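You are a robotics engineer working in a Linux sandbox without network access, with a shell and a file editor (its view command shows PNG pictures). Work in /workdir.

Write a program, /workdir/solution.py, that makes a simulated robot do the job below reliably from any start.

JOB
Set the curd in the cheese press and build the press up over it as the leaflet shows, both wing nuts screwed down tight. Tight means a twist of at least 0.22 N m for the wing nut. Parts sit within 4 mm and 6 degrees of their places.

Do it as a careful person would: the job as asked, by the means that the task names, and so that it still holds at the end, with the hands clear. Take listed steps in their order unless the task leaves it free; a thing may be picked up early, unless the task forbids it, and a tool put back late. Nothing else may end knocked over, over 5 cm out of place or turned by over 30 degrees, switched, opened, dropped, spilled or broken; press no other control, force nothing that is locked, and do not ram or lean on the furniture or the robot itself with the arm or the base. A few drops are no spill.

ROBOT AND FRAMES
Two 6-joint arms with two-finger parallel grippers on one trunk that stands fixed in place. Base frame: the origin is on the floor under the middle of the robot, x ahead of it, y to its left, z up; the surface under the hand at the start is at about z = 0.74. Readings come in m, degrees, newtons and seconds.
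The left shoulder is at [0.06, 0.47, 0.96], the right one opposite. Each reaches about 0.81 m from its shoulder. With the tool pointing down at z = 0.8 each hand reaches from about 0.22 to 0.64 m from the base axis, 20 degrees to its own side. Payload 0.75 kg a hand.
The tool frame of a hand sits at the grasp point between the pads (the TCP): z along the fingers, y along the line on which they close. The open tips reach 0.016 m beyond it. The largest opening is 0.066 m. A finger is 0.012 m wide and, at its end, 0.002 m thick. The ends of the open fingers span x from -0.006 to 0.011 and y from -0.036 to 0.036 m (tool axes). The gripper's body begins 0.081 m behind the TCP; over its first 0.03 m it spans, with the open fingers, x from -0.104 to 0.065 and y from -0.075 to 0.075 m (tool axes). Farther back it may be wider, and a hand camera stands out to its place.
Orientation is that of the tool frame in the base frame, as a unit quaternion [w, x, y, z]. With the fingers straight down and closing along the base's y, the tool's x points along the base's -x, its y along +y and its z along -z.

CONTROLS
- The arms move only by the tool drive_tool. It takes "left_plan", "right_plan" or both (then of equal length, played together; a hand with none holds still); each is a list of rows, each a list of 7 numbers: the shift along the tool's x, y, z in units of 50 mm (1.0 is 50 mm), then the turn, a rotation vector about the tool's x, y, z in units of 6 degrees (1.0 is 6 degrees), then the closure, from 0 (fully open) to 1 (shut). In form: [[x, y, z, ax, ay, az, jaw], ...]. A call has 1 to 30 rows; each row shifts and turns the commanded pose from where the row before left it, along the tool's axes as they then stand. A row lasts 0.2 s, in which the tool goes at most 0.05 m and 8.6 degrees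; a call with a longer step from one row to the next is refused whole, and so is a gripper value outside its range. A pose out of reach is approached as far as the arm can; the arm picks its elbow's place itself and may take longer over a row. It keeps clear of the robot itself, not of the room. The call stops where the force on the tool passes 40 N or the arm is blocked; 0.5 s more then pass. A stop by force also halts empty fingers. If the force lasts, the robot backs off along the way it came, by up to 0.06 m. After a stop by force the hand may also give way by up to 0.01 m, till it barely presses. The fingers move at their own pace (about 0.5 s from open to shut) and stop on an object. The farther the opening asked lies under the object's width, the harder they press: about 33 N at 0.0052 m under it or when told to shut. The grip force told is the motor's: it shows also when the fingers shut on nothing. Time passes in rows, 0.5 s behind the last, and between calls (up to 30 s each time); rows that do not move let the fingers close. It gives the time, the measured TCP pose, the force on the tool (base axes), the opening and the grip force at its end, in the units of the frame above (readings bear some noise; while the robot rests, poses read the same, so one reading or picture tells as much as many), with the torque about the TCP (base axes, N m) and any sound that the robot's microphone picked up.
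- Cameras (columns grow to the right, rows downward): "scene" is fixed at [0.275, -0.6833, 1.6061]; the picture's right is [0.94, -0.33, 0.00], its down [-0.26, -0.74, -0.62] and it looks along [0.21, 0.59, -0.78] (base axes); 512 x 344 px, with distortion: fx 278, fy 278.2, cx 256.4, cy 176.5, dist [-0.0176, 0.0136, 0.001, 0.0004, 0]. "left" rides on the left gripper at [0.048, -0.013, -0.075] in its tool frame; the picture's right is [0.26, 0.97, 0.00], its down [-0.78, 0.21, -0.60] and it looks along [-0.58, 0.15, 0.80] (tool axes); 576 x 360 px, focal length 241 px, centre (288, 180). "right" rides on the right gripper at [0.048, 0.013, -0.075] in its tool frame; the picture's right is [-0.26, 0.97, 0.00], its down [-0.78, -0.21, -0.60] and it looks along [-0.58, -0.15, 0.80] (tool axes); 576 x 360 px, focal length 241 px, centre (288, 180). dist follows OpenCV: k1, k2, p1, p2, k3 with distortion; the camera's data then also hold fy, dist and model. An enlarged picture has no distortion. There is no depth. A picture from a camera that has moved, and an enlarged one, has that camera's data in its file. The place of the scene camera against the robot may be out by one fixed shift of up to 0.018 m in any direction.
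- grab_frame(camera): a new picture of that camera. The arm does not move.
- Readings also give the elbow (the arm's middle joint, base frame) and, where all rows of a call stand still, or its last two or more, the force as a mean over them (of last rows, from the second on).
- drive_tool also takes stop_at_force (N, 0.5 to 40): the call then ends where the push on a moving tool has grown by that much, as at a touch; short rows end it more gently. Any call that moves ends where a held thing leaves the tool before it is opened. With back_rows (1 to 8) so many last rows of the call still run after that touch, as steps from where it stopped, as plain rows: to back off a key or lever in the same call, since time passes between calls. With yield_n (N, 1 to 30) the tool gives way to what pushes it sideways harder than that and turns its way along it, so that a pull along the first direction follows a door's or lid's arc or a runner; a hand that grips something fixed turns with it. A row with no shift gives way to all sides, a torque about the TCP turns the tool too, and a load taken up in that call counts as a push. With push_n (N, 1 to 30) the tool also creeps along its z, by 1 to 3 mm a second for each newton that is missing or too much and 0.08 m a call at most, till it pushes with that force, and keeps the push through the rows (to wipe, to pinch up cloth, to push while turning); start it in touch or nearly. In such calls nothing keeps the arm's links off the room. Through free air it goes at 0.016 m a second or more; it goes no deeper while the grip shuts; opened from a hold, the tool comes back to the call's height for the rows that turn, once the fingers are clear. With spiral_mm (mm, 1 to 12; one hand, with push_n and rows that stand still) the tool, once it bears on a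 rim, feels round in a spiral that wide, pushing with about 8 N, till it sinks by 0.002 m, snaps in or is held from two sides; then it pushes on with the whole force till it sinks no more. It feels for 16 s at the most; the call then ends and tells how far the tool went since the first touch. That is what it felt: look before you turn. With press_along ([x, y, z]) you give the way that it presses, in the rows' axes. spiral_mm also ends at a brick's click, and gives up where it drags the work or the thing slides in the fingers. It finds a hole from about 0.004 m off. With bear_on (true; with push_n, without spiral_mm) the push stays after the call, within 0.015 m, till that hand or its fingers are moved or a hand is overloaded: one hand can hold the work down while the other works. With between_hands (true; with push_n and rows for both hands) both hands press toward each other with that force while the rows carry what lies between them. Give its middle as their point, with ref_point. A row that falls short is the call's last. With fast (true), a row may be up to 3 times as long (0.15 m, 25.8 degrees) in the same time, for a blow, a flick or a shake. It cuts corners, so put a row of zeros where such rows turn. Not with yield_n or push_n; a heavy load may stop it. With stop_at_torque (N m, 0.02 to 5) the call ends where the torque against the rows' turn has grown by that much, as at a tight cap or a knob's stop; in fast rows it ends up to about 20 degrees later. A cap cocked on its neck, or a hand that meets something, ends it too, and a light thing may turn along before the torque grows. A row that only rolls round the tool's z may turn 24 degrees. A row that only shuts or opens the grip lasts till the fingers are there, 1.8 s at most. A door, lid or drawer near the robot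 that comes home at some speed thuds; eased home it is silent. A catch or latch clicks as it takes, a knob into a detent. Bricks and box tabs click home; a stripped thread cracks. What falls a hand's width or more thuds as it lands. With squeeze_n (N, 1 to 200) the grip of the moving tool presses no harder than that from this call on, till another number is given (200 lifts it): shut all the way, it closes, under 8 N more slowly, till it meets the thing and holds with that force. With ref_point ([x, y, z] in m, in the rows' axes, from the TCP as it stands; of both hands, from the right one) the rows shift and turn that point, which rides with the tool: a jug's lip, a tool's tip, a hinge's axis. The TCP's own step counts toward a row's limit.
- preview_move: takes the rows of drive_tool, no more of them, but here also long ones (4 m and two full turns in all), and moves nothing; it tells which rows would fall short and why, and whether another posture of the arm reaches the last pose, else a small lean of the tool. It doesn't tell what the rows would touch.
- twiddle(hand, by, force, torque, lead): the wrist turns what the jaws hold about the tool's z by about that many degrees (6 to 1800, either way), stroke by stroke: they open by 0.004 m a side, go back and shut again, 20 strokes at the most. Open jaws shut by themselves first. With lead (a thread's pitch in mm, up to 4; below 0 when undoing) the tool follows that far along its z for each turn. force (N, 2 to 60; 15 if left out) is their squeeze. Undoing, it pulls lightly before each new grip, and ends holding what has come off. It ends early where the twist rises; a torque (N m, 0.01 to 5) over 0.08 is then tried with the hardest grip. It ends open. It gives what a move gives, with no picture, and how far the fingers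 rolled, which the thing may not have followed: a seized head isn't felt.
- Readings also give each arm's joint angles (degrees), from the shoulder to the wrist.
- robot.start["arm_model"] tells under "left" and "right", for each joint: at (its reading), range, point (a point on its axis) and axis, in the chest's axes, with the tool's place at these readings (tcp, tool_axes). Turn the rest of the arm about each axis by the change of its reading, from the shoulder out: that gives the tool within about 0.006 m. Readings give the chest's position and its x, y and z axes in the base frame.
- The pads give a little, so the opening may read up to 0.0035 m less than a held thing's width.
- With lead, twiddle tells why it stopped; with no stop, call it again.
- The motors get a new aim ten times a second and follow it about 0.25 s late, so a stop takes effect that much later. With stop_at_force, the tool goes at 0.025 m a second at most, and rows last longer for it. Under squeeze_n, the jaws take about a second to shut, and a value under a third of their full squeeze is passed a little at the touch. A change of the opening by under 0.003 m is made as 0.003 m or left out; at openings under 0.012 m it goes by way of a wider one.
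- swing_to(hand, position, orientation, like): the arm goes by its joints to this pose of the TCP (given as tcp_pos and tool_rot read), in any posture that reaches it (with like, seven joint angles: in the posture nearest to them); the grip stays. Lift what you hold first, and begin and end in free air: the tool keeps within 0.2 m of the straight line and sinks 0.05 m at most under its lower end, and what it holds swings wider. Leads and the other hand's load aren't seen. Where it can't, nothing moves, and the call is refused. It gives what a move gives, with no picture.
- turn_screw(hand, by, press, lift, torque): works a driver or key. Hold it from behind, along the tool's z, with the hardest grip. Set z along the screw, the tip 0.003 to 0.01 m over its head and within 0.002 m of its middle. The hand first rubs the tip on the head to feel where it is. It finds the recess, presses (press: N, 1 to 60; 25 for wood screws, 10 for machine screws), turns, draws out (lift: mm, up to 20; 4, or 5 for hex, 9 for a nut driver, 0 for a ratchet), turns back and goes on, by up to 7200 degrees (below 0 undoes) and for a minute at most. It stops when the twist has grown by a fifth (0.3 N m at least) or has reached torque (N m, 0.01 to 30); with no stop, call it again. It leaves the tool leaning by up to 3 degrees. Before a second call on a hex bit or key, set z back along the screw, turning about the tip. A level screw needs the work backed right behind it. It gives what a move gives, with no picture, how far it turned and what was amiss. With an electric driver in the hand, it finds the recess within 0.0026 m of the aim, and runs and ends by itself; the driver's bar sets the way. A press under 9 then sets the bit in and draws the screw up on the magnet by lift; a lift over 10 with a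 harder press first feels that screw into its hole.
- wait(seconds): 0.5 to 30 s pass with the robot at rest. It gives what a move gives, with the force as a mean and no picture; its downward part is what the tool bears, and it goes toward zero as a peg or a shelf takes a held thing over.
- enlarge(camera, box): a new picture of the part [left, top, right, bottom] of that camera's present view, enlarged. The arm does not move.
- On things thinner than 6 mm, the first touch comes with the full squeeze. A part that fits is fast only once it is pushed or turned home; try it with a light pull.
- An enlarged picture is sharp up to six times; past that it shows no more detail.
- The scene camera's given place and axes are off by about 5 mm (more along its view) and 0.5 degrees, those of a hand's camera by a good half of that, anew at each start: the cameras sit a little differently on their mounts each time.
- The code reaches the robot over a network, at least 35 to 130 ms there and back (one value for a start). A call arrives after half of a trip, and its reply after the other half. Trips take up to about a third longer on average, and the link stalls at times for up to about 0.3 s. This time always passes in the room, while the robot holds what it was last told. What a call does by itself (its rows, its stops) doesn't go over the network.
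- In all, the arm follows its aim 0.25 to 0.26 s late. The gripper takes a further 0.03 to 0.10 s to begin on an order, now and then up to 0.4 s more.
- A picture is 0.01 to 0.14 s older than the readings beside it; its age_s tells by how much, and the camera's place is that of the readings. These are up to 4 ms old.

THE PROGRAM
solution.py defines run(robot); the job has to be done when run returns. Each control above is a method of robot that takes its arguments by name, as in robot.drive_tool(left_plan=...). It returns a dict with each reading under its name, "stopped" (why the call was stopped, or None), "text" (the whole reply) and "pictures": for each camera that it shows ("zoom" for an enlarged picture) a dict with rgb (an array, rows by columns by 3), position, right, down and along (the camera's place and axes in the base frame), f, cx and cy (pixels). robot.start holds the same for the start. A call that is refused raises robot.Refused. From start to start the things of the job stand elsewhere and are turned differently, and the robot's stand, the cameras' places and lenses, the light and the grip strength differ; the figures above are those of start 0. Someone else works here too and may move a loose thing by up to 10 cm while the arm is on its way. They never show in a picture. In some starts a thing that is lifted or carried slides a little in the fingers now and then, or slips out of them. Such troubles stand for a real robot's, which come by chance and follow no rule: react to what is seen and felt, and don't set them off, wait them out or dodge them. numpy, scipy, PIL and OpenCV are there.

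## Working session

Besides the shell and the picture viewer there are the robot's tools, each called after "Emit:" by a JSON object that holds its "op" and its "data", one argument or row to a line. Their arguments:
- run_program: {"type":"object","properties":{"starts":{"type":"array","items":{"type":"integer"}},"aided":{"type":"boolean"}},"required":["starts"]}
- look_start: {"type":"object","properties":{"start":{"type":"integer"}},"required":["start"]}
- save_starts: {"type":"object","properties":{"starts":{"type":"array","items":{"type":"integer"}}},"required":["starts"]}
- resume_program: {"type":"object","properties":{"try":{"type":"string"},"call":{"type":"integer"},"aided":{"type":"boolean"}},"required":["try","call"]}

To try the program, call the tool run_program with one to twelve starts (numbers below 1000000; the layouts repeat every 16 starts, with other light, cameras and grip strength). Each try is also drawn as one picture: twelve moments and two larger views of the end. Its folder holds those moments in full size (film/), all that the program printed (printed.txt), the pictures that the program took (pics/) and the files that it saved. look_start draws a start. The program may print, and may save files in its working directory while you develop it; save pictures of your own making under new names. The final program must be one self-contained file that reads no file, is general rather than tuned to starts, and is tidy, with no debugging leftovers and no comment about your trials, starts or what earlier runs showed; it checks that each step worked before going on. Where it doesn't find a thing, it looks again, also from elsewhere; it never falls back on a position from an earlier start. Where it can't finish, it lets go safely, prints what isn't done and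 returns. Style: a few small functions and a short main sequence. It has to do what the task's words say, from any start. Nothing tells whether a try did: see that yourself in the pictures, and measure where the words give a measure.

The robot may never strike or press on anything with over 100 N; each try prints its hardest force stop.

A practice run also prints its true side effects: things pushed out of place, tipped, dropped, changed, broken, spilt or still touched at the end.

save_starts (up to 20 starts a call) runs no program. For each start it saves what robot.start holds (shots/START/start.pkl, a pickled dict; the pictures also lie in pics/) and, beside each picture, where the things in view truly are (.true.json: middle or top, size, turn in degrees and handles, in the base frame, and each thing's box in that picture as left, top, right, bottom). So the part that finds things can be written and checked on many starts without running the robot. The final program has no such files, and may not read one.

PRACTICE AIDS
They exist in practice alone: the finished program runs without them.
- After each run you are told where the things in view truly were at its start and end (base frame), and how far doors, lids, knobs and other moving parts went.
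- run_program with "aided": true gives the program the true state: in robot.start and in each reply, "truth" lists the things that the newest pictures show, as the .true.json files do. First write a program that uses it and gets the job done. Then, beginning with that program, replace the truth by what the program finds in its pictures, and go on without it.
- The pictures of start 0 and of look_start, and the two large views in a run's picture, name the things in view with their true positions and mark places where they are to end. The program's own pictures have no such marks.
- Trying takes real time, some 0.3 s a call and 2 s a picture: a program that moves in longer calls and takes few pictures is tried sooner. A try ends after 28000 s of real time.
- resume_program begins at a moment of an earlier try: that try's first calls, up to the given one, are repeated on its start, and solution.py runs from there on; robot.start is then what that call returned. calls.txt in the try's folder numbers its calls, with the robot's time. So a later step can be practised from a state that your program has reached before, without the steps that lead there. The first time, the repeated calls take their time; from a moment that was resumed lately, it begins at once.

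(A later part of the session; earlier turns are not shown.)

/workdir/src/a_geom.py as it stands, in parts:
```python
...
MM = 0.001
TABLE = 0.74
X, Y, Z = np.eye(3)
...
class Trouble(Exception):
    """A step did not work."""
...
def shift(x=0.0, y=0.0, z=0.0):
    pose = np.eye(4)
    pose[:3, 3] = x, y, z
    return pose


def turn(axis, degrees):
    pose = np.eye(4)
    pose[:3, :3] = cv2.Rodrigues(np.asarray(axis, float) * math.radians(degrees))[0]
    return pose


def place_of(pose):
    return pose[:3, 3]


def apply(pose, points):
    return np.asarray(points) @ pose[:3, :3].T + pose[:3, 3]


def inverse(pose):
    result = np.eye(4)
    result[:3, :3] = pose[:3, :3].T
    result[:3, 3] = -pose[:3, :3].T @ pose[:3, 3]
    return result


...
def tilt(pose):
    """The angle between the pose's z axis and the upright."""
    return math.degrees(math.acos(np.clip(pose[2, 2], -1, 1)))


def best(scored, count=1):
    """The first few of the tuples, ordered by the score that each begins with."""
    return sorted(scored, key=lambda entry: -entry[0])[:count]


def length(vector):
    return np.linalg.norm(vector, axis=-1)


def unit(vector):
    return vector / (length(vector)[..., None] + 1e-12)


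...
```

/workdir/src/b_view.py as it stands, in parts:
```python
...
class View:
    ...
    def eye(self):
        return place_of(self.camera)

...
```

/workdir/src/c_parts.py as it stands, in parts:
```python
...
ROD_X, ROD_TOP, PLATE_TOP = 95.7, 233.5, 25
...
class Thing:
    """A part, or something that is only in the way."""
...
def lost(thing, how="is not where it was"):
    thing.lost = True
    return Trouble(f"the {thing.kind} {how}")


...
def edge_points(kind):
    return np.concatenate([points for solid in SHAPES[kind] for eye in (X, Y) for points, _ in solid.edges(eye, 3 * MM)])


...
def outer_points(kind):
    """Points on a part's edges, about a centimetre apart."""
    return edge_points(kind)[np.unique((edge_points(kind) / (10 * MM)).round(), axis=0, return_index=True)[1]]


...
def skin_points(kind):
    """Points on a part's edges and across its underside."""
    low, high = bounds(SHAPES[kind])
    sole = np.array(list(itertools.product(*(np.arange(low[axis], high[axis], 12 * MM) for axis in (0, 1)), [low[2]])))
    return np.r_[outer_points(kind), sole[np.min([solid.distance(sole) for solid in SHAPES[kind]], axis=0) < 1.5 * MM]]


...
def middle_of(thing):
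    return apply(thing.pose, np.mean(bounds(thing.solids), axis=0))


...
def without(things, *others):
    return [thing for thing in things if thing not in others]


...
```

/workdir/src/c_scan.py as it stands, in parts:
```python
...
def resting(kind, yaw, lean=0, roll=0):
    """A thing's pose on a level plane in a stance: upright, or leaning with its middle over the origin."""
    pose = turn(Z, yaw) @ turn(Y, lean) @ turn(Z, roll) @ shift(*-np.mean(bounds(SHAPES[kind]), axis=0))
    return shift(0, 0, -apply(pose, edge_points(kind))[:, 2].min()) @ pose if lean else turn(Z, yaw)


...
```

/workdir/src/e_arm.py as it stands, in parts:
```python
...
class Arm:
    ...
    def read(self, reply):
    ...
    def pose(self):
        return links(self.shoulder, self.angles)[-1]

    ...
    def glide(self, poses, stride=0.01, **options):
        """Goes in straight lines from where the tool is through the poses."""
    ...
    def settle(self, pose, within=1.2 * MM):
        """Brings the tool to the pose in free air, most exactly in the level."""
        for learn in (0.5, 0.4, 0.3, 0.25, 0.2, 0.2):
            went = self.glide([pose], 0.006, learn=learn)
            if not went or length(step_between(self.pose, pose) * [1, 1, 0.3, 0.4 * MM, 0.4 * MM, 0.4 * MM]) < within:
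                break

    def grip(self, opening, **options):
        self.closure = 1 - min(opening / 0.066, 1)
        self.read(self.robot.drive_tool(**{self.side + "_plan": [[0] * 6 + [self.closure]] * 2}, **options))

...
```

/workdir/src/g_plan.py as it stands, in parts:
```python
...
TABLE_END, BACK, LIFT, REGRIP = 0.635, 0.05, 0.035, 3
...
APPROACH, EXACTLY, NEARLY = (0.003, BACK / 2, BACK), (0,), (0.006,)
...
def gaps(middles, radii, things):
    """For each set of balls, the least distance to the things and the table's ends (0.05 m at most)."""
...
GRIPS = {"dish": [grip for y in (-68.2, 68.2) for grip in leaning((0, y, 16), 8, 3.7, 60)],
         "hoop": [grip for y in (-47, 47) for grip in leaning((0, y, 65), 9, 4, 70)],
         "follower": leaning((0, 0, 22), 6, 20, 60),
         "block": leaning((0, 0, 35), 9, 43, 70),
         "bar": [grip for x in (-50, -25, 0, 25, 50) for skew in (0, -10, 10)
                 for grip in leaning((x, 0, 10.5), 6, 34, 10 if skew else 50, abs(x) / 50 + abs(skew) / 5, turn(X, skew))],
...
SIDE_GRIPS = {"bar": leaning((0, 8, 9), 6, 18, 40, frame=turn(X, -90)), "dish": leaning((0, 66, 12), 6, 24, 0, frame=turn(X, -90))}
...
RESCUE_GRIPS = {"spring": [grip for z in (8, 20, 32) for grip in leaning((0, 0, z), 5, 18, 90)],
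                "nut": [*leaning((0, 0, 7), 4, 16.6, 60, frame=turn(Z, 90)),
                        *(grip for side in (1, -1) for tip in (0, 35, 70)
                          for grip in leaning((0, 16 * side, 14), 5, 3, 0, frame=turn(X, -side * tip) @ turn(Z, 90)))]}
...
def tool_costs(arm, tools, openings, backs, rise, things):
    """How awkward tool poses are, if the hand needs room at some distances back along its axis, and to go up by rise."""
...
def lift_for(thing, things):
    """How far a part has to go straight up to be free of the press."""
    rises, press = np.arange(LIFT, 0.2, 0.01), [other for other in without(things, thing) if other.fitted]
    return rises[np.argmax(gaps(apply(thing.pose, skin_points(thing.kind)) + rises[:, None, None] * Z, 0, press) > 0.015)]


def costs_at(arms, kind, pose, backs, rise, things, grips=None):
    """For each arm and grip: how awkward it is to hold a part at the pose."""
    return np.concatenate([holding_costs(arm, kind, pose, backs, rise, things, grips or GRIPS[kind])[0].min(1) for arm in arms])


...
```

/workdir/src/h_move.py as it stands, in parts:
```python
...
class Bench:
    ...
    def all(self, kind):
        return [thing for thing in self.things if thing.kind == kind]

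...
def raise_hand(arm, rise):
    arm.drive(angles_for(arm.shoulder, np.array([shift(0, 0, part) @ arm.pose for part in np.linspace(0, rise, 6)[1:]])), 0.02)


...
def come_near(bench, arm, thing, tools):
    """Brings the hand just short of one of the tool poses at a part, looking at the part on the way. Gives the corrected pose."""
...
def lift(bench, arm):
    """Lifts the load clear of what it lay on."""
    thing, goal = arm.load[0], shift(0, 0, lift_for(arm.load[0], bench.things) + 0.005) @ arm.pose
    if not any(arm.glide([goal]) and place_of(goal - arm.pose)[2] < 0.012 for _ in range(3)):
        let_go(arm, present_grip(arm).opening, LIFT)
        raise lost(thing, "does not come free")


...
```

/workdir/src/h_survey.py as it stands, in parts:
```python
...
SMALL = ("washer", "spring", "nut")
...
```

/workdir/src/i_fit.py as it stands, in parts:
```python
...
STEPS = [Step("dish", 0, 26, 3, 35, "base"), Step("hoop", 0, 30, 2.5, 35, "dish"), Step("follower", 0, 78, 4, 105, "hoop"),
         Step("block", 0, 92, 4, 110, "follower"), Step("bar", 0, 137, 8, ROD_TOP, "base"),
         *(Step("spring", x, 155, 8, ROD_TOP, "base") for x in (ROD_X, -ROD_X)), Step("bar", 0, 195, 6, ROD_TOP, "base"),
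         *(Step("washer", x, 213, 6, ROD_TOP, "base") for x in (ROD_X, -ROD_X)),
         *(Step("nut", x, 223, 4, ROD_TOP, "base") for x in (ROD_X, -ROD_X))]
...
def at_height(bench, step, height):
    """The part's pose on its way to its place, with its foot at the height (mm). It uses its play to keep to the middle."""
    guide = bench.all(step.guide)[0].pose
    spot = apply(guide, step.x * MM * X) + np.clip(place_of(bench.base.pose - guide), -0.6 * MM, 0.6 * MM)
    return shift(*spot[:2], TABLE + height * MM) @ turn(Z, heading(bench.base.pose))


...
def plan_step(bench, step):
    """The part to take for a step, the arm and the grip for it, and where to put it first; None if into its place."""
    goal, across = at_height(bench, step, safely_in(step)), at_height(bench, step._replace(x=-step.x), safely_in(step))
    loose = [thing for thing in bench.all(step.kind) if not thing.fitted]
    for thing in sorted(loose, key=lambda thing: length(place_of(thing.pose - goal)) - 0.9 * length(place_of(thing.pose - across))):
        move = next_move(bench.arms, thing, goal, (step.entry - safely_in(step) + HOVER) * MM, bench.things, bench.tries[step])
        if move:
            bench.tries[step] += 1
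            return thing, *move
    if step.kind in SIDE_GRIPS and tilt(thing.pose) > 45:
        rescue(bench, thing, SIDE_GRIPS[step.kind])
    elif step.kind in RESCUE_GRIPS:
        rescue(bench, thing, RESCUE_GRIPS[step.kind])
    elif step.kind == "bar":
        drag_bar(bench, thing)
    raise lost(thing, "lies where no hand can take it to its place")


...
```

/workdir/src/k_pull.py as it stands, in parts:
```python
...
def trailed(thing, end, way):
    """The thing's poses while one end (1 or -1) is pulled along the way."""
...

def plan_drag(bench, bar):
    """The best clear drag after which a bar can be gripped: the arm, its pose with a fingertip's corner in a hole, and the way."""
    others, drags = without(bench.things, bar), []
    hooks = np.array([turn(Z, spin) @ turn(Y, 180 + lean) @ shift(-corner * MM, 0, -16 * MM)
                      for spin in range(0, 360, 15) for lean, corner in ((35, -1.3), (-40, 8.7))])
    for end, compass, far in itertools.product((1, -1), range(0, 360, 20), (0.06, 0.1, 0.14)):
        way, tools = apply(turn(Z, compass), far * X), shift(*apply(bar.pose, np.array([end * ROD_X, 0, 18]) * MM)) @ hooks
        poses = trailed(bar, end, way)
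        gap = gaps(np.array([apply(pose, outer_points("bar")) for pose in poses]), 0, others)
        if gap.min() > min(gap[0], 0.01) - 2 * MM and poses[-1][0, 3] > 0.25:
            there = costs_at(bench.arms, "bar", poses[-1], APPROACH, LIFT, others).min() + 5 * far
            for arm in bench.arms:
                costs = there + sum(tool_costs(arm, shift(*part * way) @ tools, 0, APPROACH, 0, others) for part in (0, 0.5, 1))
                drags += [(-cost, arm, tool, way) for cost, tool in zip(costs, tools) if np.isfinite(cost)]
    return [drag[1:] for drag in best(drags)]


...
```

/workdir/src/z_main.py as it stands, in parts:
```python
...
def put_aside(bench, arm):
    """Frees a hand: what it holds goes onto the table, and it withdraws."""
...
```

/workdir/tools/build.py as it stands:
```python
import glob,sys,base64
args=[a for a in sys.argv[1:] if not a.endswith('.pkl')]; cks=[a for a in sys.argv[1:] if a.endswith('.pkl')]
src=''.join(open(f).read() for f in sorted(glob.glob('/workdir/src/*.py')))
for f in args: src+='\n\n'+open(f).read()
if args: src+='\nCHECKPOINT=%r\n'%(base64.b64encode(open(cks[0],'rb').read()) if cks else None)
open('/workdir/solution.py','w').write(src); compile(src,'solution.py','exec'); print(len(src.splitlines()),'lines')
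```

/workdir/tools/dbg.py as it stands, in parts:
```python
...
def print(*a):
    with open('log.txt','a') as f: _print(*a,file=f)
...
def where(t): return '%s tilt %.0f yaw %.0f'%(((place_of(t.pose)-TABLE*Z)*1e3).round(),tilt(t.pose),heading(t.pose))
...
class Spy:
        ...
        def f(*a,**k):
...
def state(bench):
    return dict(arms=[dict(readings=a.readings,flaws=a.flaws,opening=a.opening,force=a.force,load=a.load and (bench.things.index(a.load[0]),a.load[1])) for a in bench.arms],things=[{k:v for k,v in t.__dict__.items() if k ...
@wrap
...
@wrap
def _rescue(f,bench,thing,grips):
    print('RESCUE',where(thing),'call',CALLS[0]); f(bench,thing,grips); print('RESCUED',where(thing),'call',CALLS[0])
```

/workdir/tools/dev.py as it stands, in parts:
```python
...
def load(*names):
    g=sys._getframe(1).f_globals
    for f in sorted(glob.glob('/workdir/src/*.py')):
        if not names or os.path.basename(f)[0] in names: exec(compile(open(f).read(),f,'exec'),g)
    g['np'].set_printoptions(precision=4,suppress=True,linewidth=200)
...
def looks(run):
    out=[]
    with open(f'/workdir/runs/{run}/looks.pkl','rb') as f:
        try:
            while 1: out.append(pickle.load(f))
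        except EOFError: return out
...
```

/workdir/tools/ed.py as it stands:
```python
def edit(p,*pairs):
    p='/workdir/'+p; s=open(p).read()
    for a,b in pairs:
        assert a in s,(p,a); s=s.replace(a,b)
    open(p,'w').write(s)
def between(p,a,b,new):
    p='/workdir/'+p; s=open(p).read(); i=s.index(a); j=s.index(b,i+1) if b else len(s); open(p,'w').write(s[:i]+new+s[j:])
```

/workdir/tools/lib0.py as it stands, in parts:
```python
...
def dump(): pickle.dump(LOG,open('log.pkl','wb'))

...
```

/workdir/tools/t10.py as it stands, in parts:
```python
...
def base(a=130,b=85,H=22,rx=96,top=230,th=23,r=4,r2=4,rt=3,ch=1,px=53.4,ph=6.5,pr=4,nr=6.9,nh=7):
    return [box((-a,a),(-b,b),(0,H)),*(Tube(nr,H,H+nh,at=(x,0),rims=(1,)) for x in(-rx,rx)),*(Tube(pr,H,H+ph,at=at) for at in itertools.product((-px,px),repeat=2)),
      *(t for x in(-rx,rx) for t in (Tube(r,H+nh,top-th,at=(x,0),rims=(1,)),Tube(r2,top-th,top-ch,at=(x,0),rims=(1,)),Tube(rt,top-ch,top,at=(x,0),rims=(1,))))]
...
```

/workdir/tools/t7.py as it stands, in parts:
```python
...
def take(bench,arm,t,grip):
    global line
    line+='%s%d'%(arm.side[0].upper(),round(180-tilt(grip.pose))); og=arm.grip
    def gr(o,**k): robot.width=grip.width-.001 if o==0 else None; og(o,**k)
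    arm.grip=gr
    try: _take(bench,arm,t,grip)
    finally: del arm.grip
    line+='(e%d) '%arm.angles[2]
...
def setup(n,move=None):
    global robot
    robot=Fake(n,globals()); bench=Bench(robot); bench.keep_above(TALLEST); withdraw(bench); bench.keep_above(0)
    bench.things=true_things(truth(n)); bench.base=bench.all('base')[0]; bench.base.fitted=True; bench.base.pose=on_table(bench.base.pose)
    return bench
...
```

```bash
cd /workdir; cat src/h_survey.py
```

```text
# ---------------------------------------------------------------- finding the things

COUNTS = {"board": 1, "dish": 1, "hoop": 1, "follower": 1, "bar": 2, "block": 1, "washer": 2, "spring": 2, "nut": 2}
SMALL = ("washer", "spring", "nut")
LEAST_MATCH = collections.defaultdict(lambda: 0.45, base=0.35, leaflet=0.35, board=0.35, bar=0.55, spring=0.29, nut=0.36)
BEYOND_DOUBT = 1.33  # times the least match
TILES = np.array([(x, y, TABLE) for y in np.arange(-0.5, 0.51, 0.2) for x in (0.28, 0.46, 0.63)])
TILE = np.array(list(itertools.product((-0.15, 0, 0.15), (-0.15, 0, 0.15), [0.03])))
PARTS_HEIGHT, TALLEST, ATTEMPTS = 0.08, 0.27, 8


def may_rest(thing, things):
    """Whether the thing is clear of the others, and lies on the table or on one of them."""
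    lowered = apply(thing.pose, np.r_[skin_points(thing.kind), [0 * Z]]) - 5 * MM * Z
    borne = lowered[:, 2].min() < TABLE + MM or gaps(lowered, 0, things) < MM
    apart = all(length(middle_of(thing) - middle_of(other)) > 12 * MM for other in things if other.kind != "base")
    return borne and apart and gaps(apply(thing.pose, outer_points(thing.kind)), 0, things) > -3.5 * MM


def settled(thing, things):
    """The likeliest pose of a thing that was seen at about this one: level if it nearly is, and just touching what bears it."""
    if thing.kind == "board":
        return on_table(thing.pose)
    pose = shift(*place_of(thing.pose)) @ turn(Z, heading(thing.pose)) if thing.kind in SMALL and tilt(thing.pose) < 13 else thing.pose
    rises = np.arange(6, -6.1, -0.5) * MM
    points = apply(pose, skin_points(thing.kind)) + rises[:, None, None] * Z
    first_touch = np.argmax(np.minimum(gaps(points, 0, things), points[..., 2].min(1) - TABLE) < 0.25 * MM)
    return shift(0, 0, rises[first_touch]) @ pose if first_touch and thing.kind in SMALL else pose


def pick_out(mosaic, kind, things, count, odd=False):
    """What may be things of the kind, beside the known ones, with their matches: the best first."""
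    heights, found, guesses = levels(things, mosaic.area) if kind in COUNTS and kind != "board" else [TABLE], [], []
    for index, family in enumerate(stances(kind, odd)):
        poses = [pose for height in heights for pose in mosaic.candidates(kind, family, height, 150)]
        fitting = ((score, index > 0, Thing(kind, pose)) for score, pose in best(poses, len(poses)) if may_rest(Thing(kind, pose), things))
        guesses += itertools.islice(fitting, 2 if odd and index else count)
    for _, leaning, thing in [guess for group in (False, True) for guess in best([guess for guess in guesses if guess[1] == group], count)]:
        shares, views = zip(*best([(view.shows(points_on(thing)).mean(), view) for view in mosaic.views], 4))
        score, thing.pose = locate(thing, [thing.pose], views, spread_of(mosaic.pitch / MM, 1 + odd, 8 if leaning else 3, 5), 2)
        found.append((score * min(shares[0] / 0.7, 1) * may_rest(thing, things), thing))
    return best(found, count)


def close_finds(bench, thing, kinds):
    """What things of the kinds seem to lie at about a thing's place, from close up, and how many times their least match they have."""
    size = length(np.subtract(*bounds(thing.solids)))
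    others = [other for other in without(bench.things, thing) if not (thing.fitted and other.fitted)]
    views = [view.of(thing) for view in views_of(bench, thing, margin=0.02 + 0.05 * size)]
    mosaic = Mosaic(views, corners_of(thing, 0.04 + 0.2 * size), max(1.2 * MM, size / 150))
    score, pose = locate(thing, [thing.pose], views, spread_of(4, 2, 5, 6))
    fits = [(score, Thing(thing.kind, pose)), *(fit for kind in kinds for fit in pick_out(mosaic, kind, others, 5, odd=True))]
    for _, other in fits:
        other.pose = settled(other, others)
    return [((score - 3 * max(length(middle_of(other) - middle_of(thing)) - size, 0)) / LEAST_MATCH[other.kind], other) for score, other in fits]


def examine(bench, thing):
    """Measures a known thing from close up, though it may have been shifted or lie otherwise. Tells whether it is there."""
    clearness, seen = best(close_finds(bench, thing, [thing.kind]))[0]
    if clearness > 1 and thing is bench.base:
        bench.move_press(seen.pose if abs(step_between(thing.pose, seen.pose)[5]) < 90 else seen.pose @ turn(Z, 180))
    elif clearness > 1:
        thing.pose = seen.pose
    return clearness > 1


def scene_view(bench, points):
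    picture, camera = bench.robot.grab_frame(camera="scene")["pictures"]["scene"], np.eye(4)
    camera[:3] = np.transpose([picture[name] for name in ("right", "down", "along", "position")])
    view = enlarged(bench.robot, "scene", camera, picture["f"], np.array(picture["rgb"].shape[1::-1]), points)
    view.screens = [STAND, *bench.arms[0].body(), *bench.arms[1].body()]
    return view


def overviews(bench):
    """Views of the whole table: by turns the scene camera's, and a hand's from high above."""
    points = np.array(list(itertools.product((0.25, 0.5, 0.8), (-0.55, 0, 0.25), (TABLE, TABLE + TALLEST))))
    for arm in 3 * bench.arms:
        yield scene_view(bench, points)
        go(bench, arm, vantages(arm, points, [], (0.45, 0.7), (40, 85), 3))
        yield look(bench, arm, points)


def spot_leaflet(views, middle, reach, pitch):
    """The score and the pose, within reach of the middle, with which the four sides of the leaflet's face best suit the views."""
    face, steps, fits = SHAPES["leaflet"][0].corners[[0, 3, 5, 2]], np.arange(-reach, reach, pitch), []
    points, spots = np.linspace(face, np.roll(face, 1, 0), 18, axis=1), middle + list(itertools.product(steps[abs(steps) < 0.25], steps, [0]))
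    masks = [view.shows(view.eye + 0.9 * view.ray(view.pixels()), 4).astype(np.float32) for view in views]
    for stance in (turn(Z, yaw) for yaw in range(-120, -59, 2)):
        total = count = 0
        for view, mask in zip(views, masks):
            pixels, blur = view.project(spots[:, None, None] + apply(stance, points)), 0.6 * pitch * view.focal / length(view.eye - middle)
            seen, normals = sample(mask, pixels), unit(pixels[:, :, -1:] - pixels[:, :, :1])[..., ::-1] * [1, -1]
            total, count = total + view.agreement(pixels, normals, blur) * seen, count + seen
        scores = np.sqrt(np.maximum((total / np.maximum(count, 1)).mean(-1), 0)).mean(-1) ** 2
        fits.append((scores.max(), shift(*spots[scores.argmax()]) @ stance))
    return best(fits)[0]


def find_tall_things(bench):
    """Finds the press's base and the leaflet roughly. The more views there have been, the less clear the best of them need be."""
    bases, leaflets = [], []
    for count, view in enumerate(overviews(bench)):
        leaflets.append(spot_leaflet([view], np.array([0.7, 0, TABLE]), 0.6, 0.008))
        leaflet_match, pose = best(leaflets)[0]
        leaflet = Thing("leaflet", shift(-0.025) @ pose)
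        bases += pick_out(Mosaic([view], TABLE_TOP, 5 * MM), "base", [leaflet], 12)
        base_match, base = best([(score * may_rest(base, [leaflet]), base) for score, base in bases])[0]
        if min(base_match, leaflet_match) > 0.36 - 0.01 * count:
            bench.things, bench.base, base.pose, base.fitted = [base, leaflet], base, on_table(base.pose), True
            return
    raise Trouble("the press's base or the leaflet is not to be found")


def measure_leaflet(bench):
    """Measures the leaflet from close up. Till then it is taken to stand somewhat nearer than it seemed."""
    leaflet = bench.all("leaflet")[0]
    views = [view.of(leaflet) for _ in range(2) for view in views_of(bench, leaflet, margin=0.06)]
    score, pose = spot_leaflet(views, place_of(leaflet.pose) + 0.025 * X, 0.08, 0.004)
    if score < LEAST_MATCH["leaflet"]:
        raise Trouble("the leaflet is not where it seemed")
    leaflet.pose = pose


def missing(bench):
    return [kind for kind, count in COUNTS.items() if len(bench.all(kind)) < count]


def tile_view(bench, spot):
    arm = nearest_arm(bench, spot)
    visit(bench, arm, vantages(arm, spot + TILE, bench.around(arm), (0.3, 0.45), (50, 90), 3))
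    return look(bench, arm, spot + TILE)


def leads(bench, mosaic, kind):
    """What may be a missing thing: by its shape, or for a small one by any sign that something lies there."""
    may_have_fallen = kind in SIDE_GRIPS and bool(bench.tries)
    fits = [thing for score, thing in pick_out(mosaic, kind, bench.things, 14, may_have_fallen)[:5] if score > 0.75 * LEAST_MATCH[kind]]
    yield from fits[:2]
    if kind in SMALL:
        for _, spot in itertools.islice(busy_spots(mosaic.views, bench.things), 6):
            yield Thing("nut", shift(*spot - 8 * MM * Z))
    yield from fits[2:]


def adopt(bench, views, finds, least):
    """Takes the finds that are clear enough for missing things, the clearest first."""
    for clearness, thing in best(finds, len(finds)):
        if clearness > least and thing.kind in missing(bench) and may_rest(thing, bench.things):
            bench.things.append(thing)
            for view in views:
                view.screens.append(thing)


def survey(bench, *rounds, hunches=()):
    """Looks at the hunches and then at rounds of spots until all parts are found, and follows up each lead from close up.
    Doubtful finds count only in the last rounds."""
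    views, finds, tried = [], [], []
    bench.keep_above(PARTS_HEIGHT)
    for thing in (thing for thing in hunches if thing.kind in missing(bench)):
        finds += close_finds(bench, thing, [thing.kind])
        adopt(bench, views, finds, BEYOND_DOUBT)
    for index, spots in enumerate(rounds):
        if not missing(bench) or not len(spots):
            continue
        views += [tile_view(bench, spot) for spot in spots]
        mosaic = Mosaic(views, TABLE_TOP, 2 * MM)
        for kind in (kind for kind in COUNTS if kind in missing(bench)):
            kinds = SMALL if kind in SMALL else [kind]
            for thing in itertools.takewhile(lambda _: kind in missing(bench), leads(bench, mosaic, kind)):
                new = not any(kind in others and length(middle_of(thing) - spot) < 0.015 for others, spot in tried)
                if new and gaps(middle_of(thing)[None], 0, bench.things) > 0:
                    tried.append((kinds, middle_of(thing)))
                    finds += close_finds(bench, thing, kinds)
                    adopt(bench, views, finds, BEYOND_DOUBT)
        adopt(bench, views, finds, min(1 + 0.12 * (len(rounds) - 1 - index), BEYOND_DOUBT))
    if missing(bench):
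        raise Trouble(f"a {missing(bench)[0]} is not to be found")
    bench.keep_above(0)


def measure_arm(bench, arm):
    """Calibrates an arm and its camera on its own fingers and on the press's base."""
    base, count = bench.base, 0
    for opening in (0.04, 0.05, 0.066):
        arm.grip(opening)
        view = arm.view(apply(arm.pose, np.array(list(itertools.product((-15, 15), (-50, 50), (-10, 30)))) * MM))
        score, pose, knowledge = sight_fingers(view, arm.pose, arm.opening)
        if score > 0.35:
            note_sighting(arm, view, pose, knowledge, False)
    for tool in vantages(arm, points_on(base), bench.around(arm), (0.27, 0.45), (35, 85), 16):
        if count < 10:
            go(bench, arm, [tool, arm.pose])
            view = look(bench, arm, corners_of(base, 0.04 if count < 2 else 0.01)).of(base)
            score, pose, knowledge = sight_base(view, base.pose, 7 if count < 3 else 3)
            if score > 0.48:
                note_sighting(arm, view, pose, knowledge, True)
                base.pose, count = calibrate([other for other in bench.arms if other.sightings], base.pose), count + 1
    if count < 5:
        raise Trouble(f"the {arm.side} camera does not find the base")
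```

```bash
cd /workdir; cp -r src src_old50; python3 - <<'E'
import sys; sys.path.insert(0,'tools')
from ed import edit, between
between('src/k_pull.py','def plan_drag',None,'''def fingerholds(thing, way):
    """Spots where a fingertip takes a part along the way, in a hole or else behind it, each with the part's poses meanwhile."""
    if thing.kind == "bar":
        return [(apply(thing.pose, np.array([end * ROD_X, 0, 18]) * MM), trailed(thing, end, way)) for end in (1, -1)]
    points, middle = apply(thing.pose, outer_points(thing.kind)), middle_of(thing)
    behind = middle + unit(way) * (((points - middle) @ unit(way)).min() - 6 * MM) + (points[:, 2].min() - middle[2]) * Z
    return [((middle if thing.kind == "washer" else behind) + 1.5 * MM * Z, [shift(*way * part / 12) @ thing.pose for part in range(13)])]


def plan_drag(bench, thing):
    """The best clear drag after which a part can be gripped: the arm, its pose with a fingertip's corner on a hold, and the way."""
    others, drags = without(bench.things, thing), []
    leans = (35, -40) if thing.kind == "bar" else (20, 35, 50, -25, -40, -55)
    hooks = np.array([turn(Z, spin) @ turn(Y, 180 + lean) @ shift((1.3 if lean > 0 else -8.7) * MM, 0, -16 * MM)
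                      for spin in range(0, 360, 15) for lean in leans])
    for compass, far in itertools.product(range(0, 360, 20), (0.04, 0.06, 0.08) if thing.kind in SMALL else (0.06, 0.1, 0.14)):
        way = apply(turn(Z, compass), far * X)
        for spot, poses in fingerholds(thing, way):
            points, tools = np.array([apply(pose, outer_points(thing.kind)) for pose in poses]), shift(*spot) @ hooks
            points[..., 2] = np.maximum(points[..., 2], points[..., 2].min() + 5 * MM)
            gap = gaps(points, 0, others)
            if gap.min() < min(gap[0], 0.01) - 2 * MM or poses[-1][0, 3] < 0.25:
                continue
            there = costs_at(bench.arms, thing.kind, poses[-1], APPROACH, LIFT, others).min() + 5 * far
            for arm in bench.arms if np.isfinite(there) else ():
                costs = there + tool_costs(arm, tools, 0, APPROACH, 0, others if thing.kind == "bar" else bench.things)
                costs += sum(tool_costs(arm, shift(*part * way) @ tools, 0, APPROACH, 0, others) for part in (0.5, 1))
                drags += [(-cost, arm, tool, way) for cost, tool in zip(costs, tools) if np.isfinite(cost)]
    return [drag[1:] for drag in best(drags)]


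def drag(bench, thing):
    """Sets a fingertip on a part that no hand can grip, bears down lightly and drags the part to a freer place."""
    for arm, tool, way in plan_drag(bench, thing):
        arm.grip(0)
        tool = come_near(bench, arm, thing, tool[None])
        arm.settle(shift(0, 0, 3 * MM) @ tool, 1.5 * MM)
        unloaded = arm.force[2]
        for depth in np.arange(2, 16, 1.5) * MM:
            if not arm.glide([shift(0, 0, -depth) @ tool], 0.003, learn=0) or arm.force[2] > unloaded + 6:
                break
        arm.glide([shift(*way - depth * Z) @ tool], 0.003, learn=0)
        raise_hand(arm, BACK)


def rescue(bench, thing):
    """Brings a part that cannot be taken as usual to a freer place; one that lies on its side is set down so that it falls flat."""
    grips = SIDE_GRIPS.get(thing.kind) if thing.kind not in SMALL and tilt(thing.pose) > 45 else RESCUE_GRIPS.get(thing.kind)
    costs = costs_at(bench.arms, thing.kind, thing.pose, APPROACH, lift_for(thing, bench.things), bench.things, grips)
    if grips is None or np.isinf(costs.min()):
        return drag(bench, thing)
    arm = bench.arms[costs.argmin() // len(grips)]
    take(bench, arm, thing, grips[costs.argmin() % len(grips)])
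    lift(bench, arm)
    put_aside(bench, arm)
''')
between('src/i_fit.py','    if step.kind in SIDE_GRIPS and tilt','    raise lost(thing, "lies where','    rescue(bench, thing)\n')
edit('tools/dbg.py',('''def _rescue(f,bench,thing,grips):
    print('RESCUE',where(thing),'call',CALLS[0]); f(bench,thing,grips)''','''def _rescue(f,bench,thing):
    print('RESCUE',where(thing),'call',CALLS[0]); f(bench,thing)'''))
E
python3 tools/build.py
cat > tools/t38.py <<'E'
from t7 import *
import t7,pickle
def state(run,call):
    L=[]
    with open('/workdir/runs/%s/looks.pkl'%run,'rb') as f:
        while True:
            try: L.append(pickle.load(f))
            except EOFError: break
    l=[x for x in L if x['call']>=call][0]
    t7.line=''; b=setup(0); b.things=[]
    for d in l['things']: t=Thing(d['kind'],d['pose']); t.__dict__.update(d); b.things.append(t)
    b.base=b.all('base')[0]; return b
for run,call,kind,P in(('046_start64',975,'nut',shift(.479,.029,TABLE+.025)@turn(Z,26)),('050_start124',1132,'washer',shift(.297,.170,TABLE+.025))):
    b=state(run,call); b.things=[t for t in b.things if t.fitted or t.kind!=kind]
    t=Thing(kind,P); b.things.append(t); t0=time.time()
    print(run,apply(inverse(b.base.pose),place_of(P)),[(a.side,place_of(T),T[:3,2],T[:3,0],w,apply(inverse(b.base.pose),place_of(P)+w)) for a,T,w in plan_drag(b,t)],time.time()-t0)
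E
cd tools; OMP_NUM_THREADS=1 python3 t38.py
```

```text
2014 lines
046_start64 [ 0.0694 -0.0501  0.025 ] [] 1.7719767093658447
050_start124 [-0.0697 -0.0482  0.025 ] [('left', array([0.2949, 0.1622, 0.7819]), array([ 0.1485,  0.554 , -0.8192]), array([0.212 , 0.7912, 0.5736]), array([ 0.0139, -0.0788,  0.    ]), array([-0.0191, -0.1101,  0.025 ]))] 11.209767580032349
```

```bash
cd /workdir; python3 - <<'E'
import sys; sys.path.insert(0,'tools')
from ed import edit, between
edit('src/k_pull.py',('''            points, tools = np.array([apply(pose, outer_points(thing.kind)) for pose in poses]), shift(*spot) @ hooks
            points[..., 2] = np.maximum(points[..., 2], points[..., 2].min() + 5 * MM)
            gap = gaps(points, 0, others)
''','''            gap, tools = gaps(np.array([apply(pose, outer_points(thing.kind)) for pose in poses]), 0, others), shift(*spot) @ hooks
'''))
E
python3 tools/build.py; cat >> tools/t38.py <<'E'
b=state('046_start64',975); b.things=[t for t in b.things if t.fitted or t.kind!='nut']
print([(t.kind,place_of(t.pose)) for t in b.things if not t.fitted])
for y in np.arange(-.13,-.03,.02):
    print('%.2f'%y,[ '%.1f'%costs_at(b.arms,'nut',b.base.pose@shift(x,y,.025*(abs(y)<.085 and abs(x)<.13))@turn(Z,26-85),APPROACH,LIFT,b.things).min() for x in np.arange(.05,.19,.02)])
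hooks=np.array([turn(Z, spin) @ turn(Y, 180 + lean) @ shift((1.3 if lean > 0 else -8.7) * MM, 0, -16 * MM) for spin in range(0, 360, 15) for lean in (20,35,50,60,70,-25,-40,-55,-65)])
for arm in b.arms:
  for d in ((0,0),(-15,0),(0,15),(0,-15),(15,0)):
    c=tool_costs(arm,shift(.479+d[0]*MM,.029+d[1]*MM,TABLE+.036)@hooks,0,APPROACH,0,b.things); print(arm.side,d,np.isfinite(c).sum(),c.min(),hooks[c.argmin()][:3,2])
E
cd tools; OMP_NUM_THREADS=1 python3 t38.py
```

```text
2012 lines
046_start64 [ 0.0694 -0.0501  0.025 ] [] 2.095608711242676
050_start124 [-0.0697 -0.0482  0.025 ] [('left', array([0.2949, 0.1622, 0.7819]), array([ 0.1485,  0.554 , -0.8192]), array([0.212 , 0.7912, 0.5736]), array([ 0.0139, -0.0788,  0.    ]), array([-0.0191, -0.1101,  0.025 ]))] 23.85868239402771
[('leaflet', array([ 0.736, -0.324,  0.74 ])), ('board', array([ 0.4705, -0.3373,  0.74  ]))]
-0.13 ['inf', 'inf', 'inf', 'inf', 'inf', 'inf', 'inf', '0.7']
-0.11 ['inf', 'inf', 'inf', 'inf', 'inf', '2.3', '0.7', '0.3']
-0.09 ['inf', 'inf', 'inf', 'inf', 'inf', '1.7', '0.8', '0.3']
-0.07 ['inf', 'inf', 'inf', 'inf', 'inf', 'inf', '1.1', '0.2']
-0.05 ['inf', 'inf', 'inf', 'inf', 'inf', 'inf', '0.9', '0.1']
left (0, 0) 12 0.5798732321033719 [-0.    -0.866 -0.5  ]
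left (-15, 0) 9 1.443104034264215 [-0.     -0.9063 -0.4226]
left (0, 15) 16 0.5398506674580801 [-0.     -0.766  -0.6428]
left (0, -15) 5 1.8224409942402429 [-0.     -0.9063 -0.4226]
left (15, 0) 11 0.5915815416349817 [-0.    -0.866 -0.5  ]
right (0, 0) 0 inf [-0.342   0.     -0.9397]
right (-15, 0) 0 inf [-0.342   0.     -0.9397]
right (0, 15) 0 inf [-0.342   0.     -0.9397]
right (0, -15) 0 inf [-0.342   0.     -0.9397]
right (15, 0) 0 inf [-0.342   0.     -0.9397]
```

```bash
cd /workdir; python3 - <<'E'
import sys; sys.path.insert(0,'tools')
from ed import edit, between
between('src/k_pull.py','def fingerholds','def drag(','''def fingerholds(thing, way):
    """The holes by which a fingertip can take a part along the way, each with the part's poses meanwhile."""
    if thing.kind == "bar":
        return [(apply(thing.pose, np.array([end * ROD_X, 0, 18]) * MM), trailed(thing, end, way)) for end in (1, -1)]
    return [(middle_of(thing) + 1.5 * MM * Z, [shift(*way * part / 12) @ thing.pose for part in range(13)])]


def plan_drag(bench, thing):
    """The best clear drag after which a part can be gripped: the arm, its pose with a fingertip's corner in a hole, and the way."""
    others, drags = without(bench.things, thing), []
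    leans, lengths = ((35, -40), (0.06, 0.1, 0.14)) if thing.kind == "bar" else ((20, 35, 50, -25, -40, -55, -65), (0.045, 0.08, 0.115))
    hooks = np.array([turn(Z, spin) @ turn(Y, 180 + lean) @ shift((1.3 if lean > 0 else -8.7) * MM, 0, -16 * MM)
                      for spin in range(0, 360, 15) for lean in leans])
    for compass, far in itertools.product(range(0, 360, 20), lengths):
        way = apply(turn(Z, compass), far * X)
        for hole, poses in fingerholds(thing, way):
            gap = gaps(np.array([apply(pose, outer_points(thing.kind)) for pose in poses]) + 3 * MM * Z, 0, others)
            if gap.min() < min(gap[0], 0.01) - 2 * MM or poses[-1][0, 3] < 0.25:
                continue
            there, tools = costs_at(bench.arms, thing.kind, poses[-1], APPROACH, LIFT, others).min() + 5 * far, shift(*hole) @ hooks
            for arm in bench.arms if np.isfinite(there) else ():
                costs = there + sum(tool_costs(arm, shift(*part * way) @ tools, 0, APPROACH, 0, others) for part in (0, 0.5, 1))
                drags += [(-cost - (tool[2, 2] + 0.8) ** 2 * 10, arm, tool, way) for cost, tool in zip(costs, tools) if np.isfinite(cost)]
    return [drag[1:] for drag in best(drags)]


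''')
edit('src/k_pull.py',('''"""Sets a fingertip on a part that no hand can grip, bears down lightly and drags the part to a freer place."""''','''"""Hooks a part that no hand can grip by a hole, bears on it lightly and drags it to a freer place."""'''))
E
python3 tools/build.py; cd tools; sed -i '/^b=state(.046/,$d' t38.py; cat >> t38.py <<'E'
E
OMP_NUM_THREADS=1 python3 t38.py
```

```text
2009 lines
046_start64 [ 0.0694 -0.0501  0.025 ] [('left', array([0.482 , 0.04  , 0.7879]), array([-0.1983, -0.7399, -0.6428]), array([-0.1664, -0.6209,  0.766 ]), array([-0.02  ,  0.1133,  0.    ]), array([ 0.1804, -0.0199,  0.025 ]))] 2.237330436706543
050_start124 [-0.0697 -0.0482  0.025 ] [('left', array([0.297 , 0.1657, 0.7835]), array([ 0.    ,  0.342 , -0.9397]), array([0.    , 0.9397, 0.342 ]), array([ 0.02  , -0.1133,  0.    ]), array([ 0.0031, -0.1372,  0.025 ]))] 8.996296644210815
```

```bash
cd /workdir; python3 - <<'E'
import sys; sys.path.insert(0,'tools')
from ed import edit, between
edit('src/k_pull.py',('''gap = gaps(np.array([apply(pose, outer_points(thing.kind)) for pose in poses]) + 3''','''gap = gaps(np.array([apply(pose, edge_points(thing.kind)) for pose in poses]) + 3'''))
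E
python3 tools/build.py; cd tools; cat > t39.py <<'E'
exec(open('t38.py').read())
b.things.remove(t)
for y in np.arange(-.14,.0,.02):
    print('%.2f'%y,[ '%.1f'%costs_at(b.arms,'washer',b.base.pose@shift(x,y,.025*(abs(y)<.085 and abs(x)<.13)),APPROACH,LIFT,b.things).min() for x in np.arange(-.18,.03,.02)])
E
OMP_NUM_THREADS=1 python3 t39.py
```

```text
2009 lines
046_start64 [ 0.0694 -0.0501  0.025 ] [('left', array([0.482 , 0.04  , 0.7879]), array([-0.1983, -0.7399, -0.6428]), array([-0.1664, -0.6209,  0.766 ]), array([-0.02  ,  0.1133,  0.    ]), array([ 0.1804, -0.0199,  0.025 ]))] 2.5126588344573975
050_start124 [-0.0697 -0.0482  0.025 ] [('left', array([0.297 , 0.1657, 0.7835]), array([ 0.    ,  0.342 , -0.9397]), array([0.    , 0.9397, 0.342 ]), array([ 0.02  , -0.1133,  0.    ]), array([ 0.0031, -0.1372,  0.025 ]))] 6.503739356994629
-0.14 ['inf', 'inf', 'inf', '0.5', '0.4', '0.1', '0.1', '0.1', '0.1', '0.2', '0.9']
-0.12 ['inf', 'inf', '1.5', '1.8', '1.1', '0.5', '0.2', '0.2', '0.2', '0.4', '1.2']
-0.10 ['inf', 'inf', 'inf', 'inf', 'inf', 'inf', '1.3', '0.4', '0.4', '0.4', '0.4']
-0.08 ['inf', 'inf', 'inf', '1.2', '1.2', '1.2', '1.4', '1.4', '1.4', '1.4', '1.4']
-0.06 ['inf', 'inf', 'inf', '1.3', '1.4', '1.7', 'inf', 'inf', 'inf', 'inf', 'inf']
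-0.04 ['inf', 'inf', 'inf', 'inf', 'inf', 'inf', 'inf', 'inf', 'inf', 'inf', 'inf']
-0.02 ['inf', 'inf', 'inf', 'inf', 'inf', 'inf', 'inf', 'inf', 'inf', 'inf', 'inf']
0.00 ['inf', 'inf', 'inf', 'inf', 'inf', 'inf', 'inf', 'inf', 'inf', 'inf', 'inf']
```

```bash
cd /workdir; python3 - <<'E'
import sys; sys.path.insert(0,'tools')
from ed import edit, between
between('src/k_pull.py','def plan_drag','def drag(','''def plan_drag(bench, thing):
    """The best clear drag after which a part can be gripped: the arm, its pose with a fingertip's corner in a hole, and the way."""
    others, drags, small = without(bench.things, thing), [], thing.kind in SMALL
    hooks = np.array([turn(Z, spin) @ turn(Y, 180 + lean) @ shift((1.3 if lean > 0 else -8.7) * MM, 0, -16 * MM)
                      for spin in range(0, 360, 15) for lean in (35, -40) + (20, 50, -25, -55, -65) * small])
    for compass, far in itertools.product(range(0, 360, 20), (0.045, 0.08, 0.115) if small else (0.06, 0.1, 0.14)):
        way = apply(turn(Z, compass), far * X)
        for hole, poses in fingerholds(thing, way):
            gap = gaps(np.array([apply(pose, edge_points(thing.kind)) for pose in poses]) + 3 * MM * Z, 0, others)
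            if gap[2:].min() < np.clip(gap[0], MM, 0.01) - 2 * MM or poses[-1][0, 3] < 0.25:
                continue
            tools = shift(*hole) @ hooks
            there = costs_at(bench.arms, thing.kind, poses[-1], APPROACH, LIFT, others).min() + (30 if small else 5) * far
            for arm in bench.arms if np.isfinite(there) else ():
                costs = there + sum(tool_costs(arm, shift(*part * way) @ tools, 0, APPROACH, 0, others) for part in (0, 0.5, 1))
                costs += 10 * (tools[:, 2, 2] + 0.8) ** 2
                drags += [(-cost, arm, tool, way) for cost, tool in zip(costs, tools) if np.isfinite(cost)]
    return [drag[1:] for drag in best(drags)]


''')
E
python3 tools/build.py; cd tools; OMP_NUM_THREADS=1 python3 t38.py
cat > t40.py <<'E'
from t7 import *
import t7
rng=np.random.default_rng(1)
for n in map(int,sys.argv[1:]):
    t7.line=''; b=setup(n); out=f'{n}: '
    if n==1:
        t=min(b.all('bar'),key=lambda t:t.pose[0,3]); b2=[u for u in b.things if u.kind!='bar' or u is t]; keep=b.things; b.things=b2
        print([(a.side,place_of(T),T[:3,2],w) for a,T,w in plan_drag(b,t)]); b.things=keep
    for kind,upto in(('washer',8),('nut',10)):
        for s in STEPS[:upto]:
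            if sum(t.fitted for t in b.things)-1<=STEPS.index(s):
                t=[t for t in b.all(s.kind) if not t.fitted]; t=t[0] if t else Thing(s.kind,np.eye(4))
                if t not in b.things: b.things.append(t)
                t.pose=at_height(b,s,s.foot); t.fitted=True
        res=[]
        while len(res)<10:
            st={'nut':[(0,0),(90,17),(90,-17),(122,0),(90,0)],'spring':[(90,0)],'washer':[(0,0)]}[kind]; st=st[rng.integers(len(st))]
            P=b.base.pose@shift(*rng.uniform((-.125,-.08),(.125,.08)),.025)@resting(kind,int(rng.uniform(0,360)),*st)
            if gaps(apply(P,skin_points(kind))+1.5*MM*Z,0,b.things)<0.2*MM: continue
            t=Thing(kind,P); b.things.append(t)
            ok=np.isfinite(costs_at(b.arms,kind,P,APPROACH,lift_for(t,b.things),b.things,GRIPS[kind]+RESCUE_GRIPS.get(kind,[])).min())
            d=None if ok else plan_drag(b,t)
            res.append('g' if ok else 'D%.0f'%(length(d[0][2])*1e3) if d else 'X(%.0f,%.0f)'%tuple(place_of(P-b.base.pose)[:2]*1e3)); b.things.remove(t)
        out+='%s %s  '%(kind,' '.join(res))
    print(out,flush=True)
E
(OMP_NUM_THREADS=1 timeout 100 python3 t40.py 1 0 7 &  OMP_NUM_THREADS=1 timeout 100 python3 t40.py 3 8 15; wait)
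```

```text
2010 lines
046_start64 [ 0.0694 -0.0501  0.025 ] [('left', array([0.482 , 0.04  , 0.7879]), array([-0.1983, -0.7399, -0.6428]), array([-0.1664, -0.6209,  0.766 ]), array([-0.02  ,  0.1133,  0.    ]), array([ 0.1804, -0.0199,  0.025 ]))] 2.3823046684265137
050_start124 [-0.0697 -0.0482  0.025 ] [('left', array([0.297 , 0.1619, 0.7819]), array([ 0.    ,  0.5736, -0.8192]), array([0.    , 0.8192, 0.5736]), array([-0.0225, -0.039 ,  0.    ]), array([-0.0703, -0.0932,  0.025 ]))] 6.34808611869812
```

```bash
cd /workdir; python3 - <<'E'
import sys; sys.path.insert(0,'tools')
from ed import edit, between
edit('src/k_pull.py',('''    return [(middle_of(thing) + 1.5 * MM * Z, [shift(*way * part / 12) @ thing.pose for part in range(13)])]
''','''    return [(middle_of(thing) + 1.5 * MM * Z, [shift(*way * part / 12) @ thing.pose for part in range(13)])]


def landed(kind, pose, things):
    """The pose, or the one on the table under it if none of the things bears the part's middle."""
    points = apply(pose, edge_points(kind))
    sole = np.r_[points[:, :2].mean(0), points[:, 2].min()]
    return pose if gaps(sole[None], 0, things) < 2 * MM else shift(0, 0, TABLE - sole[2]) @ pose
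'''),('''            tools = shift(*hole) @ hooks
            there = costs_at(bench.arms, thing.kind, poses[-1], APPROACH,''','''            tools, end = shift(*hole) @ hooks, landed(thing.kind, poses[-1], others)
            there = costs_at(bench.arms, thing.kind, end, APPROACH,'''))
import pickle,numpy as np
c=pickle.load(open('runs/050_start124/ck1052_step9.pkl','rb'))
L=[]
with open('runs/050_start124/looks.pkl','rb') as f:
    while True:
        try: L.append(pickle.load(f))
        except EOFError: break
l=[x for x in L if x['call']==1109][0]; l2=[x for x in L if x['call']>1109][0]
print([(t['kind'],t['fitted'],t['lost'],(t['pose'][:3,3]*1e3).round()) for t in l['things']])
for a,d in zip(c['arms'],l['arms']): a.update(d); a['aim']=d['readings']-a['sag']; a['closure']=1-min(d['opening']/.066,1); a['floor']=.74
P=np.eye(4); P[:3,3]=.297,.170,.765
c['things']=l['things']+[dict(kind='washer',pose=P,fitted=False,lost=False,margin=0.)]; c['call']=1109
pickle.dump(c,open('/tmp/ck124.pkl','wb'))
E
python3 tools/build.py; (cd tools; OMP_NUM_THREADS=1 python3 t38.py); cat > tools/x22.py <<'E'
_persist0=G['persist']
def persist(bench,action,*a,**k):
    if action is G['fit_part'] and a[0].kind=='nut': raise Trouble('end of test')
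    return _persist0(bench,action,*a,**k)
E
python3 tools/build.py tools/dbg.py tools/x22.py /tmp/ck124.pkl
```

```text
[('base', True, False, array([381., 178., 740.])), ('leaflet', False, False, array([ 704., -344.,  740.])), ('board', False, False, array([ 461., -291.,  740.])), ('dish', True, False, array([381., 177., 766.])), ('hoop', True, False, array([380., 179., 770.])), ('follower', True, False, array([380., 179., 818.])), ('bar', True, False, array([381., 178., 935.])), ('washer', True, False, array([464., 131., 953.])), ('nut', False, False, array([325.,  33., 748.])), ('nut', False, False, array([ 393., -434.,  748.])), ('block', True, False, array([384., 176., 832.])), ('bar', True, False, array([381., 179., 877.])), ('spring', True, False, array([466., 131., 895.])), ('spring', True, False, array([298., 224., 895.]))]
2017 lines
046_start64 [ 0.0694 -0.0501  0.025 ] [('left', array([0.482 , 0.04  , 0.7879]), array([-0.1983, -0.7399, -0.6428]), array([-0.1664, -0.6209,  0.766 ]), array([-0.02  ,  0.1133,  0.    ]), array([ 0.1804, -0.0199,  0.025 ]))] 2.1775074005126953
050_start124 [-0.0697 -0.0482  0.025 ] [('left', array([0.297 , 0.1657, 0.7835]), array([ 0.    ,  0.342 , -0.9397]), array([0.    , 0.9397, 0.342 ]), array([-0.02  , -0.1133,  0.    ]), array([-0.0317, -0.1567,  0.025 ]))] 5.731103420257568
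2191 lines
```

```bash
cd /workdir; python3 - <<'E'
import sys; sys.path.insert(0,'tools')
from ed import edit, between
edit('src/k_pull.py',('(0.045, 0.08, 0.115) if small','(0.035, 0.05, 0.08, 0.115) if small'),('or poses[-1][0, 3] < 0.25:','or poses[-1][0, 3] < (0.21 if small else 0.25):'))
E
python3 tools/build.py; (cd tools; OMP_NUM_THREADS=1 python3 t38.py); python3 tools/build.py tools/dbg.py tools/x22.py /tmp/ck124.pkl
```

```text
2017 lines
046_start64 [ 0.0694 -0.0501  0.025 ] [('left', array([0.482 , 0.04  , 0.7879]), array([-0.1983, -0.7399, -0.6428]), array([-0.1664, -0.6209,  0.766 ]), array([-0.02  ,  0.1133,  0.    ]), array([ 0.1804, -0.0199,  0.025 ]))] 2.5695815086364746
050_start124 [-0.0697 -0.0482  0.025 ] [('left', array([0.297 , 0.1619, 0.7819]), array([ 0.    ,  0.5736, -0.8192]), array([0.    , 0.8192, 0.5736]), array([-0.0175, -0.0303,  0.    ]), array([-0.0702, -0.0832,  0.025 ]))] 14.549604892730713
2191 lines
```

Emit:
{"op": "resume_program", "data": {
  "try": "050_start124",
  "call": 1109,
  "aided": false
}}

```text
start 124: the program ran to its end; ended at 2283 s after 71 calls; force stops 0; side effects: none; picture: runs/051_start124/film.png
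truly, at the start (base frame, m): press base middle [0.548, 0.032, 0.857], turned 7.0 degrees; whey dish middle [0.28, 0.254, 0.752], turned -88.0 degrees; curd hoop middle [0.501, 0.22, 0.777], turned 18.0 degrees; round follower middle [0.416, 0.411, 0.756], turned -43.0 degrees; pusher block middle [0.23, 0.009, 0.762], turned -117.0 degrees; cross bar middle [0.396, -0.117, 0.749], turned -3.0 degrees; coil spring middle [0.466, -0.455, 0.76], turned 24.0 degrees; coil spring middle [0.559, -0.178, 0.76], turned 98.0 degrees; cross bar middle [0.317, -0.351, 0.749], turned 79.0 degrees; brass washer middle [0.49, -0.305, 0.757], turned -90.0 degrees; brass washer middle [0.49, -0.36, 0.757], turned -90.0 degrees; wing nut middle [0.327, 0.045, 0.748], turned 160.0 degrees; wing nut middle [0.407, -0.425, 0.748], turned 110.0 degrees; press parts board middle [0.465, -0.285, 0.751], turned -90.0 degrees; leaflet middle [0.711, -0.334, 0.873], turned -88.0 degrees
truly, at the end (base frame, m): press base middle [0.378, 0.181, 0.857], turned -29.0 degrees; whey dish middle [0.38, 0.181, 0.778], turned 106.0 degrees; curd hoop middle [0.381, 0.18, 0.807], turned -132.0 degrees; round follower middle [0.382, 0.179, 0.834], turned 45.0 degrees; pusher block middle [0.382, 0.179, 0.854], turned 10.0 degrees; cross bar middle [0.379, 0.182, 0.886], turned -29.0 degrees; coil spring middle [0.462, 0.136, 0.915], turned 116.0 degrees; coil spring middle [0.294, 0.227, 0.915], turned 23.0 degrees; cross bar middle [0.379, 0.181, 0.944], turned 151.0 degrees; brass washer middle [0.461, 0.135, 0.954], turned -120.0 degrees; brass washer middle [0.295, 0.227, 0.954], turned 40.0 degrees; wing nut middle [0.327, 0.045, 0.748], turned 160.0 degrees; wing nut middle [0.407,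 -0.425, 0.748], turned 110.0 degrees
```

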